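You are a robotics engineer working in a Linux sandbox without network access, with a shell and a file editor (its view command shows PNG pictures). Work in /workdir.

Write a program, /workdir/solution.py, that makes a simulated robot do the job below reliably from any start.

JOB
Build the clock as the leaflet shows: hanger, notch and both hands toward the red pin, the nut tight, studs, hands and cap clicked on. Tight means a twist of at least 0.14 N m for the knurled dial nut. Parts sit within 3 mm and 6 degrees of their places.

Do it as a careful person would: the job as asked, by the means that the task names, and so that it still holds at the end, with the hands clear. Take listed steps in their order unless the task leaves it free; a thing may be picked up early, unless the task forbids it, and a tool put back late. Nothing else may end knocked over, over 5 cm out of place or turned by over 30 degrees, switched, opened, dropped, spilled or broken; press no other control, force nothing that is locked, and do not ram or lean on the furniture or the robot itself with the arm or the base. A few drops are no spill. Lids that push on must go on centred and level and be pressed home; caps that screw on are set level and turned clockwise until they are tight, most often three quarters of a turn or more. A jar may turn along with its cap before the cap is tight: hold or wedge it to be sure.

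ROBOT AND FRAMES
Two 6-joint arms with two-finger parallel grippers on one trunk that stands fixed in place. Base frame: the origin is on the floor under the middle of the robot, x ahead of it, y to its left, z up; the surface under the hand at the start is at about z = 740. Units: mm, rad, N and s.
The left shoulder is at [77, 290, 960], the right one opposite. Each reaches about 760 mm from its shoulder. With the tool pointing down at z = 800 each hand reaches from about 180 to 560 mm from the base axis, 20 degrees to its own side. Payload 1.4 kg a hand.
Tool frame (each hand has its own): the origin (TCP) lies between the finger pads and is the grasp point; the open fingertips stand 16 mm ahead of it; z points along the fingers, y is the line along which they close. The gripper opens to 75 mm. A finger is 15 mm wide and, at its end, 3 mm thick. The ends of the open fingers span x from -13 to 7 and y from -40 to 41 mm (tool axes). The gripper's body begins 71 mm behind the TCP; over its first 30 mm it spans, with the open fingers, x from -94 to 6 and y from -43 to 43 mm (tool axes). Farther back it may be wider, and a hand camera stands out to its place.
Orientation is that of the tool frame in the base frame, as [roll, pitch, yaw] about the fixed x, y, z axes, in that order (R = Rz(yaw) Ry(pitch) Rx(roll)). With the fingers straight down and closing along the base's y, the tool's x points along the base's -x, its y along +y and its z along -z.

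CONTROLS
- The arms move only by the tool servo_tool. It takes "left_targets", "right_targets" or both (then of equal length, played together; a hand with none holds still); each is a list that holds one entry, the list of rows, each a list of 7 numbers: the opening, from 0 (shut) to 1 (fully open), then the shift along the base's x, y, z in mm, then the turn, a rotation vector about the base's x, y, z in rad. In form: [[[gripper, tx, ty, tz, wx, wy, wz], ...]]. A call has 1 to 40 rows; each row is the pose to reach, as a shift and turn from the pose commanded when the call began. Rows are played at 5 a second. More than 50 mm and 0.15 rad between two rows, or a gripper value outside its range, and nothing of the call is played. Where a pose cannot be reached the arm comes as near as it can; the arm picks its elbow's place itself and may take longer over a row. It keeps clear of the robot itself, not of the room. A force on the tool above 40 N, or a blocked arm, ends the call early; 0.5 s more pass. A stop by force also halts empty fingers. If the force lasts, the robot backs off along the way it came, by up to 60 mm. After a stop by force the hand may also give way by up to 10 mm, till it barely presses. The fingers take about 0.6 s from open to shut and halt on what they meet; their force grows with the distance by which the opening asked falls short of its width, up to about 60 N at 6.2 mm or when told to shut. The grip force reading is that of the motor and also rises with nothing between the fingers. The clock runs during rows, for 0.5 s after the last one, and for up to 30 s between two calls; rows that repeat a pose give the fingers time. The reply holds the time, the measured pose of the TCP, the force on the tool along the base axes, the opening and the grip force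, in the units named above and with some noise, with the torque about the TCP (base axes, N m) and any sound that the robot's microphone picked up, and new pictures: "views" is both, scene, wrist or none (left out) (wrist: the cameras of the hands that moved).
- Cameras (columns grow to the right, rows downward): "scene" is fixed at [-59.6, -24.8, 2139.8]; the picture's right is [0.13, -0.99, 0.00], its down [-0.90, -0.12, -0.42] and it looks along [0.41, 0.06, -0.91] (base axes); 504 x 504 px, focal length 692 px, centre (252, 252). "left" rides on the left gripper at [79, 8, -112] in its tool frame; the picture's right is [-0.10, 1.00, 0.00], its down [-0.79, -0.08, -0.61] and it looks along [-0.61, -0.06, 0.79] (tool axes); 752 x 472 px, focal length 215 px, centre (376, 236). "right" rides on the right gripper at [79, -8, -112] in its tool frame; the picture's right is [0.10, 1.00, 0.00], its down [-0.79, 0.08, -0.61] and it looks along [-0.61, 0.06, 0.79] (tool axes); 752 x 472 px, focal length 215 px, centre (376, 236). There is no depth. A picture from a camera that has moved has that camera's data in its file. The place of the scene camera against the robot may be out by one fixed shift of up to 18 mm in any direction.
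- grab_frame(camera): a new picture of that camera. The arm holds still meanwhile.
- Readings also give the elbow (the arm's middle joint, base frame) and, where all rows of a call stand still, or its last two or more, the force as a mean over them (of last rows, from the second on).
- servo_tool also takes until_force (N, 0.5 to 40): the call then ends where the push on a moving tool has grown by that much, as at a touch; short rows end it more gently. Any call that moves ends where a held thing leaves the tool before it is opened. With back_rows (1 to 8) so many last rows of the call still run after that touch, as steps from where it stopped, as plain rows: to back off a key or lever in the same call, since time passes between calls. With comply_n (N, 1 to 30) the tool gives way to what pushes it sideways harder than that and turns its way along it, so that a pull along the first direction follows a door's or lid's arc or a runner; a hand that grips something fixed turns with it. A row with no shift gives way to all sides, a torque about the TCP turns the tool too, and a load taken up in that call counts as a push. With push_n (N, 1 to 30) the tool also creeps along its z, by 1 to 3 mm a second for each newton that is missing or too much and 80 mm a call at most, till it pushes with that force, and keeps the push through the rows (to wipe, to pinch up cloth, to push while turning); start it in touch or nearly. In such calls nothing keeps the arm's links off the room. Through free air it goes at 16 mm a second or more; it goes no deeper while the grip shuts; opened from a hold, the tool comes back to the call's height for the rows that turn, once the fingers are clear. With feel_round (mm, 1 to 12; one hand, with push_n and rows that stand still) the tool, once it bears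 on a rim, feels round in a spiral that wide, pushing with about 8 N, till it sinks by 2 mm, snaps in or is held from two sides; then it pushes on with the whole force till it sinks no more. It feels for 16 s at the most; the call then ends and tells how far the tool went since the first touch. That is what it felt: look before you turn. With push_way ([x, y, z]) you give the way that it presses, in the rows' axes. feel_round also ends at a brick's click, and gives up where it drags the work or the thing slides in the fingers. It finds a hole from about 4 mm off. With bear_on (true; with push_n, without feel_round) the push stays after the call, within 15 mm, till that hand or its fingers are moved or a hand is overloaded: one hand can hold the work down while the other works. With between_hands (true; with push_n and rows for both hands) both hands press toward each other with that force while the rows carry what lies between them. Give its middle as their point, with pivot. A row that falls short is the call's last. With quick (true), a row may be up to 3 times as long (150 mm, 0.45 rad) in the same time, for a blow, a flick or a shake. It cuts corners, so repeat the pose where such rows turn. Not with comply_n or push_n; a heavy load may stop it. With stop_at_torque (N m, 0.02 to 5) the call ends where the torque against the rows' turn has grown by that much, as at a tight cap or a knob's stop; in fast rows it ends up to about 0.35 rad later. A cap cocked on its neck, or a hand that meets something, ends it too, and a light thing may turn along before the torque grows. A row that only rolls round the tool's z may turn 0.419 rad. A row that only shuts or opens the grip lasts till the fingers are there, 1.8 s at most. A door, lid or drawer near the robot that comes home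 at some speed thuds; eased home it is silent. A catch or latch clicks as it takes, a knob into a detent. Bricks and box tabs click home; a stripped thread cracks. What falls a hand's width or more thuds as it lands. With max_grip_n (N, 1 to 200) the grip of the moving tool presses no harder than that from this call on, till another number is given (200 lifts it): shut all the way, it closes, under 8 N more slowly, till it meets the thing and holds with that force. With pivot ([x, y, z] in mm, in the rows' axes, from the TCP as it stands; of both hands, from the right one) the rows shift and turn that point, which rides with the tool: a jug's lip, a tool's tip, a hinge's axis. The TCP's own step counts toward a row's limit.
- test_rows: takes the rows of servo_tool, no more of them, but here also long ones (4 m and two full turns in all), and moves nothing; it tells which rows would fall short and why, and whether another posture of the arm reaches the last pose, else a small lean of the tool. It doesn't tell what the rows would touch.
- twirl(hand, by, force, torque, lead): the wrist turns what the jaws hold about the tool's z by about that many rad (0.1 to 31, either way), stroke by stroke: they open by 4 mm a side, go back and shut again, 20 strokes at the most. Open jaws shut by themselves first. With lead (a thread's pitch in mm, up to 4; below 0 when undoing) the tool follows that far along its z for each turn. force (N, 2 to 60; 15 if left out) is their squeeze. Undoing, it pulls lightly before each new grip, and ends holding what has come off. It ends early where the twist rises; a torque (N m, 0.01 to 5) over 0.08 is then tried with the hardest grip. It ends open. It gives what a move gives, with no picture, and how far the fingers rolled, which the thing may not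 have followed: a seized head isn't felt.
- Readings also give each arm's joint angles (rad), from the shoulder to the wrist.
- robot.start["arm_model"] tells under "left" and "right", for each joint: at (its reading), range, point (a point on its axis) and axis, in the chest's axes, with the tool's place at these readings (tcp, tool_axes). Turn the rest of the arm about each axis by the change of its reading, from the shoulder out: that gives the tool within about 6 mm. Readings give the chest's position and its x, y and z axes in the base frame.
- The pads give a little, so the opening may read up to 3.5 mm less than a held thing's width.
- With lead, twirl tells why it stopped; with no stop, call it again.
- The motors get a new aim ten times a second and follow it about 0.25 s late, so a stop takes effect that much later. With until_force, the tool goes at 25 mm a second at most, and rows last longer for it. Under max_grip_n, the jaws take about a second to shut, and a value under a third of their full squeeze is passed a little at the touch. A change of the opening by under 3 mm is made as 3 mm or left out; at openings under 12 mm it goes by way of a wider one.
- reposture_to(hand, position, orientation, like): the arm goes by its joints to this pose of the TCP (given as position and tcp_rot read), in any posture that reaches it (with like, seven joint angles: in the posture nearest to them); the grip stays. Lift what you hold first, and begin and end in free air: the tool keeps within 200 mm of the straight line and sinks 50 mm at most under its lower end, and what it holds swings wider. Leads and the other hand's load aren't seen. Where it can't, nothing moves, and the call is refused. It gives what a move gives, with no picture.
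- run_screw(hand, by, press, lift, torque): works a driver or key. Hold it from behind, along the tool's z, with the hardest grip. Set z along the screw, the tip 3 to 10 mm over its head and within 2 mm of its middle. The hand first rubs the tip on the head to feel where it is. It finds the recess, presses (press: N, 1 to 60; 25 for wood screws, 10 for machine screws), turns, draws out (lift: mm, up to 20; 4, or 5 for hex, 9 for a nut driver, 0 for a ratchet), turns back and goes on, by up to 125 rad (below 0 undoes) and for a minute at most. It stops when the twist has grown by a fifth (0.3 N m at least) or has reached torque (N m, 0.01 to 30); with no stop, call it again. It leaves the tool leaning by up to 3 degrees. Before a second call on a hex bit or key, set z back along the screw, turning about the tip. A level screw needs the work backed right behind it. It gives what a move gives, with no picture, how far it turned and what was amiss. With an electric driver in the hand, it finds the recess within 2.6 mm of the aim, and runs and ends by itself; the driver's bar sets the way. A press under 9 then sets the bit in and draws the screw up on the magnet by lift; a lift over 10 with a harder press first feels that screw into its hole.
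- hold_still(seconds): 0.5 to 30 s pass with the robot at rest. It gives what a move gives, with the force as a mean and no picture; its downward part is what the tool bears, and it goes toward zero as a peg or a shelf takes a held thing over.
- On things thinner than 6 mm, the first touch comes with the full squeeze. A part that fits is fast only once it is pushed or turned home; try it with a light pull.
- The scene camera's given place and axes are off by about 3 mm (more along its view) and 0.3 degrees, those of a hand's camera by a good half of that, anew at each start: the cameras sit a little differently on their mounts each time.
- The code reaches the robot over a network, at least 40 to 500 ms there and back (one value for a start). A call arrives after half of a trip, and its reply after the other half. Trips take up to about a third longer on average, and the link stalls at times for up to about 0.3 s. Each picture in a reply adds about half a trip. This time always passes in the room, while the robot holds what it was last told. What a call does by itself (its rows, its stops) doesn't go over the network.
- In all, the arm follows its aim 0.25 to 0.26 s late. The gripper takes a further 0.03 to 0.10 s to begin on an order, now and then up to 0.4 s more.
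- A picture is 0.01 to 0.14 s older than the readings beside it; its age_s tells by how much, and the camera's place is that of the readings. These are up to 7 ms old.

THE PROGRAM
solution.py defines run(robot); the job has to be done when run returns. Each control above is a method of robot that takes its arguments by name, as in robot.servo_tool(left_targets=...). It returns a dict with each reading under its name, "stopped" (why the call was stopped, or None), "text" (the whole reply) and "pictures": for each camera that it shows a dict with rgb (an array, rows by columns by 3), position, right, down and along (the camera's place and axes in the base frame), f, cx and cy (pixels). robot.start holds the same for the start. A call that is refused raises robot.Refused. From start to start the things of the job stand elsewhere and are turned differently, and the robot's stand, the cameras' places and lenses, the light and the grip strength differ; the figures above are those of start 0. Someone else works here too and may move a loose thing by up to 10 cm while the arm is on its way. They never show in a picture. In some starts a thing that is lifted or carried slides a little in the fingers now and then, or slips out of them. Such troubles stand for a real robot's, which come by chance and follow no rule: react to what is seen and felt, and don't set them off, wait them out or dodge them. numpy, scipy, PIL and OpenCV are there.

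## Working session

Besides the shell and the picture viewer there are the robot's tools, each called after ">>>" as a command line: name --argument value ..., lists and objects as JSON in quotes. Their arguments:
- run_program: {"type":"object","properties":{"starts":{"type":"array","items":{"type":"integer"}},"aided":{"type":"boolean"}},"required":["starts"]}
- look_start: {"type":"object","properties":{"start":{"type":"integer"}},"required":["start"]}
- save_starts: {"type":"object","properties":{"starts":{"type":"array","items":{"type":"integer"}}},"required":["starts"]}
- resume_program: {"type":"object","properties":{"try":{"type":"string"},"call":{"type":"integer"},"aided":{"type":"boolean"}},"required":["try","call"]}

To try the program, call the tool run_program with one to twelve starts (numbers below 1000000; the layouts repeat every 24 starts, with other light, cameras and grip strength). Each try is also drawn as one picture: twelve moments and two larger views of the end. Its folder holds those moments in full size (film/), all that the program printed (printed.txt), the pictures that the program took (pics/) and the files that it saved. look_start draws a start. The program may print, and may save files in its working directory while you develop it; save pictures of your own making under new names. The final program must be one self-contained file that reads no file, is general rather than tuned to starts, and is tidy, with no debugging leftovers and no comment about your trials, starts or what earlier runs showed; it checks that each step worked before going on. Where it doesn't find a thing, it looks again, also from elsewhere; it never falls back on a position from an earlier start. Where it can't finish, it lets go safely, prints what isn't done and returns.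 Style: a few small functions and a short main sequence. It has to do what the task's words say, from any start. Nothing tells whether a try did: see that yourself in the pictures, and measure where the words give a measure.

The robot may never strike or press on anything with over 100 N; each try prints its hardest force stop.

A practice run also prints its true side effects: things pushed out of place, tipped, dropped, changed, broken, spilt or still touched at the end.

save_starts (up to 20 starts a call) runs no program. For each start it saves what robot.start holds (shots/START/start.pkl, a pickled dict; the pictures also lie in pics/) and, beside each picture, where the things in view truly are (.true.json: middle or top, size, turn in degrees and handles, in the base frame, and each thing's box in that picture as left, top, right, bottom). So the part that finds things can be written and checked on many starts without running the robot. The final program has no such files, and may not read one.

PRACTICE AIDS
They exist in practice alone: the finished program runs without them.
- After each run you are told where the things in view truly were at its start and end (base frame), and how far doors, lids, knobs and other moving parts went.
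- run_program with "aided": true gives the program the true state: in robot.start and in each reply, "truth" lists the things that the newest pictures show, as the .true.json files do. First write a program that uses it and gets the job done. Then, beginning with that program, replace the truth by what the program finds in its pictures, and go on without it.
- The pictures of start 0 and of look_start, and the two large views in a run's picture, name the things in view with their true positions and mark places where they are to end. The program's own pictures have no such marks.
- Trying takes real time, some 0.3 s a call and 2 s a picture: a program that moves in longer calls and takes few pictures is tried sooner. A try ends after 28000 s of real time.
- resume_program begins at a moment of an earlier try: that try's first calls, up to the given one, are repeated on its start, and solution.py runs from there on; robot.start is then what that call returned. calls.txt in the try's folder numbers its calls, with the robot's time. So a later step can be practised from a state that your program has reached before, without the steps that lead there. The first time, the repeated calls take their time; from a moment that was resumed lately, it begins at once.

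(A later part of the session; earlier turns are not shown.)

```bash
cd /workdir; wc -l src/*.py; cat src/a_geometry.py src/b_arm.py
```

```text
  152 src/a_geometry.py
  123 src/b_arm.py
   58 src/c_things.py
  208 src/d_vision.py
  160 src/e_survey.py
  701 total
"""Builds the poured-clock kit on its jig with two soft-jointed arms.

The hand cameras survey the table, which finds the parts and calibrates both
arms against them. Each part is then fetched (by way of a free spot if it lies
awkwardly), felt onto its seat and checked. Lengths are in mm, poses are 4x4
matrices in the table's frame, and angles are degrees except for the joints.
"""
import itertools

import cv2
import numpy as np
from numpy.linalg import inv, norm
from scipy.cluster.hierarchy import fcluster, linkage
from scipy.spatial.distance import pdist
from scipy.spatial.transform import Rotation

X, Y, Z = np.eye(3)
TABLE = 740.0


class Trouble(Exception):
    """A step didn't work."""


# ---------------------------------------------------------------- geometry

def frame(shift=(0, 0, 0), turn=(0, 0, 0)):
    """Poses from shifts and rotation vectors; leading axes broadcast."""
    shift, turn = np.broadcast_arrays(np.asarray(shift, float), np.asarray(turn, float))
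    pose = np.zeros(shift.shape[:-1] + (4, 4))
    rotation = Rotation.from_rotvec(turn.reshape(-1, 3).copy()).as_matrix()
    pose[..., :3, :3] = rotation.reshape(shift.shape + (3,))
    pose[..., :3, 3] = shift
    pose[..., 3, 3] = 1
    return pose


def about(axis, degrees):
    return frame(turn=np.multiply.outer(np.radians(degrees), axis))


def place(pose):
    return pose[..., :3, 3]


def turn_of(pose):
    return Rotation.from_matrix(pose[..., :3, :3]).as_rotvec()


def carry(pose, points):
    return points @ np.swapaxes(pose[..., :3, :3], -1, -2) + place(pose)[..., None, :]


def raised(pose, height):
    return frame(np.multiply.outer(height, Z)) @ pose


def heading_of(vector):
    return np.degrees(np.arctan2(vector[..., 1], vector[..., 0]))


def yaw_of(pose):
    return heading_of(pose[..., :3, 0])


def lean_of(pose):
    return np.degrees(np.arccos(np.clip(pose[..., 2, 2], -1, 1)))


def wrapped(degrees):
    return (degrees + 180) % 360 - 180


def attitude(heading, tilt, roll=0):
    """The tool pointing down, then tilted forward toward a heading."""
    return about(Z, heading) @ about(Y, 180 - np.asarray(tilt)) @ about(Z, roll)


def aimed(spot, turn, point):
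    """The tool's pose with that attitude which puts its own point on a spot."""
    return frame(spot) @ turn @ frame(-np.asarray(point, float))


def disc(diameter, low, high, x=0, y=0):
    angle = np.linspace(0, 2 * np.pi, 16 if diameter < 40 else 64, endpoint=False)
    rim = np.c_[np.cos(angle), np.sin(angle)] * diameter / 2 + (x, y)
    return np.array([(*point, z) for z in (low, high) for point in rim])


def box(*spans):
    return np.array(list(itertools.product(*spans)), float)


# -------------------------------------------------------------- kinematics

AXES = np.array([Z, Y, Y, Y, Z, X])
LINKS = frame([(20, 0, 0), (0, 0, 264), (245, 0, 60), (74, 0, 0), (0, 0, 0), (166.3, 0, -44)])
FLANGE = about(Y, 90)
LOWEST = np.array([-1.9, -1.4, -1.4, -1.48, -1.45, -2.0])
HIGHEST = np.array([1.9, 1.95, 1.3, 1.48, 1.45, 2.0])
WEIGHTS = ((1, (0, 0, 132), 11.8), (2, (122, 0, 60), 8.8), (3, (50, 0, 20), 4.4),
           (4, (30, 0, 0), 3.9), (5, (60, 0, 0), 5.9))    # link, centre, N
STIFFNESS = np.array([80, 80, 80, 10, 10, 10.0])          # N m / rad
FRICTION = np.array([3, 7, 5, 4, 3, 3]) / 1000            # rad by which a joint trails
PLAY = np.array([2.1, 0, 0, 0, 1.0, 0]) / 1000            # rad by which a link trails its motor


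def chain(q):
    """The six joints' frames and the tool's pose, from the arm's root."""
    turns, pose, joints = frame(turn=q[..., None] * AXES), np.eye(4), []
    for j in range(6):
        joints.append(pose @ turns[..., j, :, :])
        pose = joints[-1] @ LINKS[j]
    return joints, pose @ FLANGE


def joints_for(pose):
    """Inverse of chain; also gives the reach to spare, below 0 if there is no posture."""
    flange = pose @ inv(FLANGE)
    wrist = place(flange @ inv(LINKS[5]))
    swing = np.arctan2(wrist[..., 1], wrist[..., 0])
    m = about(Z, -np.degrees(swing)) @ flange
    pitch = np.arctan2(-m[..., 2, 0], m[..., 0, 0])
    out = np.hypot(wrist[..., 0], wrist[..., 1]) - 20 - 74 * np.cos(pitch)
    up = wrist[..., 2] + 74 * np.sin(pitch)
    upper, fore, span = 264, np.hypot(245, 60), np.hypot(out, up)
    bend = np.arccos(np.clip((span ** 2 - upper ** 2 - fore ** 2) / (2 * upper * fore), -1, 1))
    shoulder = np.arctan2(out, up) - np.arctan2(fore * np.sin(bend), upper + fore * np.cos(bend))
    elbow = bend - np.arctan2(245, 60)
    q = np.stack([swing, shoulder, elbow, pitch - shoulder - elbow,
                  np.arcsin(np.clip(m[..., 1, 0], -1, 1)),
                  np.arctan2(-m[..., 1, 2], m[..., 1, 1])], -1)
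    return q, np.minimum(upper + fore - span, 400 * np.minimum(q - LOWEST, HIGHEST - q).min(-1))


def jacobian(q, point=(0, 0, 0)):
    """How far a point of the tool moves for each joint's turn: (..., 6, 3), mm / rad."""
    joints, tool = chain(q)
    spot = place(tool @ frame(point))
    return np.stack([np.cross(joint[..., :3, :3] @ axis, spot - place(joint))
                     for joint, axis in zip(joints, AXES)], -2)


def gravity_torques(q):
    joints, _ = chain(q)
    torques = np.zeros(q.shape)
    for link, centre, weight in WEIGHTS:
        spot = place(joints[link] @ frame(centre))
        for j in range(1, link + 1):
            lever = np.cross(joints[j][..., :3, :3] @ AXES[j], spot - place(joints[j]))
            torques[..., j] -= weight * lever[..., 2] / 1000
    return torques


# ------------------------------------------------------------------ the arms

# What is off in an arm, as (usual value, spread): its root's shift and lean, its joints' zeros
# and their sag per N m, and its camera's shift and turn on the hand.
ROOT_SHIFT, ROOT_LEAN, ZEROS, SAG, CAMERA_SHIFT, CAMERA_TURN = (
    slice(0, 3), slice(3, 6), slice(6, 12), slice(12, 18), slice(18, 21), slice(21, 24))
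USUAL, SPREAD = np.array(
    [(0, 10), (0, 8), (0, 6), (0, .008), (0, .018), (0, .001)]
    + [(0, .008), (0, .008), (0, .012), (0, .04), (0, .04), (0, .04)]
    + [(0, 1e-4), (.0009, .0004), (.0005, .0012), (.007, .007), (.012, .012), (0, 1e-4)]
    + [(0, .4)] * 3 + [(0, .003)] * 3).T


def pose_read(reply, name):
    turn = Rotation.from_euler("xyz", reply[name + "_tcp_rot"]).as_rotvec()
    return frame(reply[name + "_position"], turn)


def camera_read(picture):
    axes = np.transpose([picture[key] for key in ("right", "down", "along")])
    return frame(picture["position"], Rotation.from_matrix(axes).as_rotvec())


class Arm:
    """One arm with its calibration. Its poses are true ones, its joints as the motors read."""

    def __init__(self, robot, name):
        self.robot, self.name = robot, name
        self.side = 1 if name == "left" else -1
        self.root = frame((60, 300 * self.side, 960))
        self.errors = USUAL.copy()
        self.mount = inv(pose_read(robot.start, name)) @ camera_read(robot.start["pictures"][name])
        self.q, self.slack = self.joints_read(robot.start), np.zeros(6)
        self.note(robot.start)
        self.aim, self.aim_known, self.gap = self.q, False, min(self.opening, 75)
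        self.load, self.hold, self.table_tone = None, None, None

    def joints_read(self, reply):
        return joints_for(inv(self.root) @ pose_read(reply, self.name))[0]

    def note(self, reply):
        q = self.joints_read(reply)
        self.slack = np.clip(self.slack + q - self.q, -PLAY, PLAY)
        self.q, self.reply = q, reply
        self.opening = reply[self.name + "_opening"]

    def true_pose(self, q, errors=None):
        e = self.errors if errors is None else errors
        tool = chain(q + e[ZEROS] + e[SAG] * gravity_torques(q))[1]
        return self.root @ frame(e[ROOT_SHIFT], e[ROOT_LEAN]) @ tool

    def eye(self, errors=None):
        e = self.errors if errors is None else errors
        return frame(e[CAMERA_SHIFT], e[CAMERA_TURN]) @ self.mount

    @property
    def pose(self):
        return self.true_pose(self.q - self.slack)

    def solve(self, pose):
        """The joints that give a true pose, and the reach to spare there."""
        e = self.errors
        q, spare = joints_for(inv(self.root @ frame(e[ROOT_SHIFT], e[ROOT_LEAN])) @ pose)
        q = q - e[ZEROS] - e[SAG] * gravity_torques(q - e[ZEROS])
        return q, np.minimum(spare, 400 * np.minimum(q - LOWEST, HIGHEST - q).min(-1))

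    def rows(self, path):
        poses, start = chain(np.array(path))[1], chain(self.aim)[1]
        moves = np.c_[place(poses) - place(start), turn_of(poses @ inv(start))]
        return {self.name + "_targets": [[[self.gap / 75, *move] for move in moves.tolist()]]}

    def play(self, path, **options):
        """Runs through joint aims, a row each; tells whether the arm did so without a stop."""
        heard = ""
        for first in range(0, len(path), 40):
            part = path[first:first + 40]
            self.note(self.robot.servo_tool(**self.rows(part), **options))
            self.heard = heard = heard + str(self.reply.get("heard", ""))
            self.aim = part[-1]
            if self.reply["stopped"] or "out of reach" in self.reply["text"]:
                self.aim, self.aim_known = self.q, False
                return False
        return True

    def glide(self, *goals, step=30, rest=2, **options):
        """Moves by the joints through goals, at about step mm a row."""
        path, last = [], self.aim
        for goal in goals:
            poses = chain(np.linspace(last, goal, 9))[1]
            length = norm(np.diff(place(poses), axis=0), axis=1).sum()
            angle = norm(turn_of(poses[1:] @ inv(poses[:-1])), axis=1).sum()
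            count = int(max(length / step, angle / min(.11, step / 200))) + 1
            path += list(np.linspace(last, goal, count + 1)[1:])
            last = goal
        return self.play(path + [last] * rest, **options)

    def go(self, *poses, **options):
        """Moves through true poses, aiming past the last by what friction holds back."""
        goals, spare = self.solve(np.array(poses))
        if spare.min() < -12:
            raise Trouble("out of reach")
        way = goals[-1] - (goals[-2] if len(goals) > 1 else self.q)
        goals[-1] += (FRICTION + PLAY) * np.clip(way / .004, -1, 1)
        return self.glide(*goals, **options)

    def regain_aim(self):
        """After a stop the commanded pose isn't known; this sets it anew, in free air."""
        if not self.aim_known:
            pose = self.root @ chain(self.q)[1]
            self.note(self.robot.reposture_to(
                hand=self.name, position=place(pose).tolist(),
                orientation=Rotation.from_matrix(pose[:3, :3]).as_euler("xyz").tolist()))
            self.aim, self.aim_known = joints_for(inv(self.root) @ pose)[0], True

    def set_gap(self, gap, force=200):
        self.gap = gap
        self.play([self.aim] * 6, max_grip_n=force)

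    def press(self, force, q, point):
        """Presses straight down from the posture q, through the joints' springiness."""
        return self.glide(q - jacobian(q, point) @ Z * force / 1000 / STIFFNESS, step=6, rest=3)
```

```bash
cd /workdir; cat src/c_things.py src/d_vision.py
```

```text
# ------------------------------------------------------------------ the things

def rounded(corners, cut):
    inward = np.sign(corners.mean(0) - corners) * cut
    return np.concatenate([corners + inward * (1 - axis) for axis in (X, Y, Z)])


def blade(*widths):
    return np.array([(x, side * width / 2, z) for x, width in widths
                     for side in (1, -1) for z in (0, 1.5)])


# Convex pieces with their colours. The origin is under a thing's axis; x points to the red pin.
STUD_HOLES = 66.2 * np.array([X, Y, -X, -Y])
SHAPES = {
    "jig": [("wood", rounded(box((-60, 100), (-60, 60), (0, 30)), .8)),
            ("red", disc(7.5, 30, 57.2, 88.7))]
    + [("wood", disc(14, 30, 48.7, x, y)) for x in (-48.2, 48.2) for y in (-48.2, 48.2)],
    "dial": [("teal", disc(180, 0, 6)), ("red", box((78, 82), (-7, 7), (6, 6))),
             ("white", disc(20.5, 6, 6))] + [("white", disc(18.4, 6, 6, *h[:2])) for h in STUD_HOLES],
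    "movement": [("black", rounded(box((-28, 28), (-28, 28), (0, 16)), 2)),
                 ("white", np.r_[box((15.5,), (-10, 10), (16, 16.6)), disc(20, 16, 16.6, 40.4)]),
                 ("brass", disc(8, 16, 36)), (None, disc(5, 36, 58.5))],
    "rubber washer": [("red", disc(24, 0, 2.8))],
    "brass washer": [("brass", disc(21.8, 0, 1.6))],
    "nut": [("brass", disc(21, .6, 8.4))],
    "stud": [("grey", disc(13.8, 5, 14)), ("grey", disc(5, 0, 5))],
    "hour hand": [("black", disc(13.8, 0, 7.8)), ("black", blade((7, 5.5), (29, 10.5), (45, .5)))],
    "minute hand": [("orange", disc(13.8, 0, 8)), ("orange", blade((7, 5.5), (44, 7.5), (71, .5)))],
    "cap": [("brass", np.r_[disc(13, 0, 8.4), disc(7, 11, 11)])],
    "mark": [],
}


class Thing:
    def __init__(self, name, pose=None, pieces=None):
        self.name, self.pose, self.pieces = name, pose, pieces or SHAPES[name]

    def corners(self, pose=None):
        points = np.concatenate([corners for _, corners in self.pieces])
        return carry(self.pose if pose is None else pose, points)


# A finger's sections as (z, least x, most x, thickness).
FINGER = ((16.3, -4, 3.5, 2.4), (14.9, -5.5, 5.7, 2.6), (-3, -20.3, 6, 5.6), (-10, -29, 6.5, 8),
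          (-30, -50, 6.5, 21), (-52, -94, 6.5, 27), (-68, -94, 6.5, 27))


def fingers(gap, sections):
    one = np.concatenate([box((low, high), (0, thick), (z,)) for z, low, high, thick in sections])
    return [("black", (one + gap / 2 * Y) * (1, side, 1)) for side in (1, -1)]


def gripper(gap):
    body = [("black", box((-94, 5), (-44, 44), (-88, -64))), ("black", disc(62, -150, -88, -44))]
    return body + [piece for pair in zip(FINGER, FINGER[1:]) for piece in fingers(gap, pair)]


# ---------------------------------------------------------------------- seeing

# Ranges of log(red / green), log(blue / green) and log brightness, each against the table's.
COLOURS = {
    "table": ((-.08, -.08, -2), (.08, .08, 1)),
    "teal": ((-3, .03, -3), (-.12, 2, 1)),
    "wood": ((.22, -.33, -2), (.55, -.08, 1)),
    "white": ((.09, .02, -.4), (.3, .3, 2)),
    "grey": ((.08, .01, -1.1), (.3, .3, 2)),
    "black": ((.06, .02, -4), (.35, .35, -.3)),
    "brass": ((.08, -3, -3), (.57, -.33, 2)),
    "orange": ((.57, -3, -3), (2, -.25, 2)),
    "red": ((.55, -.25, -3), (3, .2, 2)),
}
LABEL = {name: 2 << k for k, name in enumerate(COLOURS)}
UNSEEN = 1
CELL = 2.0
MAP_LOW, MAP_SIZE = np.array([100.0, -700.0]), (400, 700)
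CELLS = np.moveaxis(np.indices(MAP_SIZE), 0, -1) * CELL + MAP_LOW


def sample(image, pixels, outside=0, smooth=False):
    flat = pixels.reshape(-1, pixels.shape[-2], 2).astype(np.float32)
    values = cv2.remap(image, flat, None, cv2.INTER_LINEAR if smooth else cv2.INTER_NEAREST,
                       borderValue=outside)
    return values.reshape(pixels.shape[:-1] + image.shape[2:])


def hull_of(pixels):
    return cv2.convexHull(pixels.astype(np.float32), returnPoints=False)[:, 0]


class View:
    """A hand camera's picture, sorted into colours."""

    def __init__(self, arm, picture):
        self.arm, self.q, self.gap = arm, arm.q - arm.slack, arm.opening
        self.rgb, self.focus = picture["rgb"], picture["f"]
        self.middle = np.array([picture["cx"], picture["cy"]]) - .5
        self.aim_camera()
        light = np.log(cv2.GaussianBlur(self.rgb.astype(np.float32), (0, 0), .7) + 4)
        red, green, blue = np.moveaxis(light, 2, 0)
        tone = np.dstack([red - green, blue - green, light.mean(2)])
        if arm.table_tone is None:
            pixels = np.argwhere(green[:200] > 0)[::20]
            arm.table_tone = np.median(tone[tuple(pixels[on_bench(
                self.cast(pixels[:, ::-1], TABLE))].T)], 0)
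        self.labels = np.zeros(green.shape, np.uint16)
        for name, limits in COLOURS.items():
            self.labels[cv2.inRange(tone - arm.table_tone, *limits) > 0] |= LABEL[name]
        around = cv2.morphologyEx(tone[..., 2], cv2.MORPH_CLOSE, np.ones((31, 31)))
        dark = tone[..., 2] < np.maximum(around - .5, arm.table_tone[2] - 1.15)
        self.labels[dark & (self.labels <= LABEL["table"])] |= LABEL["black"]

    def blank_gripper(self):
        self.aim_camera()
        self.labels[self.cover(gripper(self.gap), self.tool, 5)] = UNSEEN
        return self

    def aim_camera(self):
        self.tool = self.arm.true_pose(self.q)
        self.camera = self.tool @ self.arm.eye()

    def project(self, points, camera=None):
        seen = carry(inv(self.camera if camera is None else camera), points)
        return seen[..., :2] / np.maximum(seen[..., 2:], 1) * self.focus + self.middle

    def cast(self, pixels, height):
        rays = np.c_[(pixels - self.middle) / self.focus, np.ones(len(pixels))] @ self.camera[:3, :3].T
        return place(self.camera) + rays * (
            (height - self.camera[2, 3]) / np.minimum(rays[:, 2], -1e-3))[:, None]

    def cover(self, pieces, pose, margin):
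        mask = np.zeros(self.rgb.shape[:2], np.uint8)
        for _, corners in pieces:
            pixels = np.clip(self.project(carry(pose, corners)), -5000, 5000)
            cv2.fillConvexPoly(mask, pixels[hull_of(pixels)].round().astype(np.int32), 1)
        return cv2.dilate(mask, np.ones((margin, margin))) > 0

    def worth(self, points):
        """How well it shows places: about 1 from close by, 0 from far off or at a grazing angle."""
        way = place(self.camera) - points
        distance = norm(way, axis=-1)
        return (distance < 520) * (way[..., 2] > .25 * distance) / (1 + (distance / 250) ** 3)


def on_bench(points):
    return (abs(points[..., 0] - 500) < 300) & (abs(points[..., 1]) < 620)


def outline(view, pieces, pose):
    """Points along the outline of a thing's pieces, with their colours and normals in a view."""
    found, shapes = [], []
    for colour, corners in pieces:
        pixels = view.project(carry(pose, corners))
        start = hull_of(pixels)
        end = np.roll(start, -1)
        lengths = np.maximum(norm(pixels[end] - pixels[start], axis=1), 1e-6)
        normals = (pixels[end] - pixels[start])[:, ::-1] * (1, -1) / lengths[:, None]
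        shapes.append((colour, normals, (pixels[start] * normals).sum(1)))
        if colour and 8 < lengths.sum() < 2500:
            count = int(np.clip(lengths.sum() / 2.5, 8, 24 + lengths.sum() / 20))
            along = np.interp((np.arange(count) + .5) / count * lengths.sum(),
                              np.r_[0, lengths.cumsum()], np.arange(len(start) + 1))
            k = along.astype(int)
            points = corners[start[k]] + (along - k)[:, None] * (corners[end[k]] - corners[start[k]])
            found.append(np.c_[points, normals[k], np.full(count, LABEL[colour])])
    found = np.concatenate(found + [np.zeros((0, 6))])
    beside = view.project(carry(pose, found[:, :3])) + found[:, 3:5]
    for colour, normals, limits in shapes:
        keep = (found[:, 5] != LABEL.get(colour)) | ((beside @ normals.T - limits).max(1) > 0)
        found, beside = found[keep], beside[keep]
    return found[:, :3], found[:, 3:5], found[:, 5].astype(int)


def edges(view, thing, reach):
    """Looks across a thing's outline for its colour's edge. Gives the outline's points and
    normals, the pixels where the edge is (nan if nowhere), and which of them are in sight."""
    points, normals, colours = outline(view, thing.pieces, thing.pose)
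    pixels = view.project(carry(thing.pose, points))
    if not len(points):
        return points, normals, pixels, np.zeros(0, bool)
    steps = np.arange(-reach - 2, reach + 2.1, .5)
    across = pixels[:, None] + steps[:, None] * normals[:, None]
    labels = sample(view.labels, across, UNSEEN)
    shade = sample(view.rgb, across, smooth=True).astype(float)
    slope = norm(shade[:, 3:] - shade[:, :-3], axis=2)
    slope = slope[:, 1:] + slope[:, :-1]
    inside, free = labels & colours[:, None] > 0, labels != UNSEEN
    outside = free & (~inside | (labels & LABEL["table"] > 0))
    is_edge = ((inside[:, :-8] | inside[:, 2:-6]) & outside[:, 8:] & free[:, 4:-4]
               & (slope[:, 2:-2] >= np.maximum(slope[:, 1:-3], slope[:, 3:-1]).clip(16)))
    best = (is_edge * slope[:, 2:-2] / (1 + (steps[4:-4] / reach) ** 2)).argmax(1)
    rows = np.arange(len(points))
    before, top, after = (slope[rows, best + k] for k in (1, 2, 3))
    offset = steps[best + 4] + .25 * (after - before) / np.maximum(2 * top - before - after, 1e-6)
    offset[~is_edge.any(1)] = np.nan
    return points, normals, pixels + offset[:, None] * normals, free[:, 2 * reach:-2 * reach].all(1)


def adjust(sightings, freedom, noise, arms=()):
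    """Moves things (by their freedom: mm and rad along six ways), and calibrates arms, so that
    each sighting (view, thing, points, normals, pixels) comes true."""
    things, count = list(freedom), len(USUAL) * len(arms)
    spreads = np.array([freedom[thing] for thing in things], float)
    free, poses = spreads > 0, np.array([thing.pose for thing in things])
    views = list(dict.fromkeys(sighting[0] for sighting in sightings))
    of_view, of_thing = (np.concatenate([np.full(len(s[2]), group.index(s[k])) for s in sightings])
                         for k, group in enumerate((views, things)))
    points, normals, pixels = (np.concatenate([s[k] for s in sightings]) for k in (2, 3, 4))
    own = [[k for k, view in enumerate(views) if view.arm is arm] for arm in arms]

    def state(x):
        moves, cameras = np.zeros(free.shape), np.array([view.camera for view in views])
        moves[free] = x[count:] * spreads[free]
        errors = USUAL + SPREAD * x[:count].reshape(-1, len(USUAL))
        for arm, e, ks in zip(arms, errors, own):
            cameras[ks] = arm.true_pose(np.array([views[k].q for k in ks]), e) @ arm.eye(e)
        moved = frame(turn=moves[:, 3:]) @ poses
        moved[:, :3, 3] = place(poses) + moves[:, :3]
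        return errors, cameras, moved

    def misfit(x):
        _, cameras, moved = state(x)
        between = (inv(cameras)[:, None] @ moved)[of_view, of_thing]
        seen = np.einsum("nij,nj->ni", between[:, :3, :3], points) + place(between)
        return ((views[0].project(seen, np.eye(4)) - pixels) * normals).sum(1) / noise

    x = np.concatenate([(arm.errors - USUAL) / SPREAD for arm in arms] + [np.zeros(free.sum())])
    for step in range(8):
        off = misfit(x)
        if step % 4 == 0:
            slopes = np.array([misfit(x + nudge) - off for nudge in np.eye(len(x)) / 1000]) * 1000
        weighted = slopes / (1 + (off / 1.5) ** 2)
        x -= np.linalg.solve(weighted @ slopes.T + np.eye(len(x)), weighted @ off + x)
    errors, _, moved = state(x)
    for arm, e in zip(arms, errors):
        arm.errors = e
    for thing, pose in zip(things, moved):
        thing.pose = pose


def edge_sightings(views, things, reach):
    found = []
    for thing in things:
        for view in views:
            points, normals, pixels, _ = edges(view, thing, reach)
            good = ~np.isnan(pixels[:, 0])
            if good.sum() > 5 and view.worth(place(thing.pose)):
                found.append((view, thing, points[good], normals[good], pixels[good]))
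    return found


def fit(thing, views, freedom, reaches=(5, 3, 2)):
    """Lays a thing's outline on the views; gives the share of it that then lies on an edge."""
    for reach in reaches:
        sightings = edge_sightings(views, [thing], reach)
        if not sightings:
            return 0
        adjust(sightings, {thing: freedom}, reach / 4)
    shares = []
    for view in views:
        points, _, pixels, in_sight = edges(view, thing, 2)
        off = norm(view.project(carry(thing.pose, points)) - pixels, axis=1)
        shares.append(np.nansum(np.exp(-off[in_sight] ** 2)) / max(in_sight.sum(), 10))
    return np.mean(sorted(shares)[len(shares) // 3:])
```

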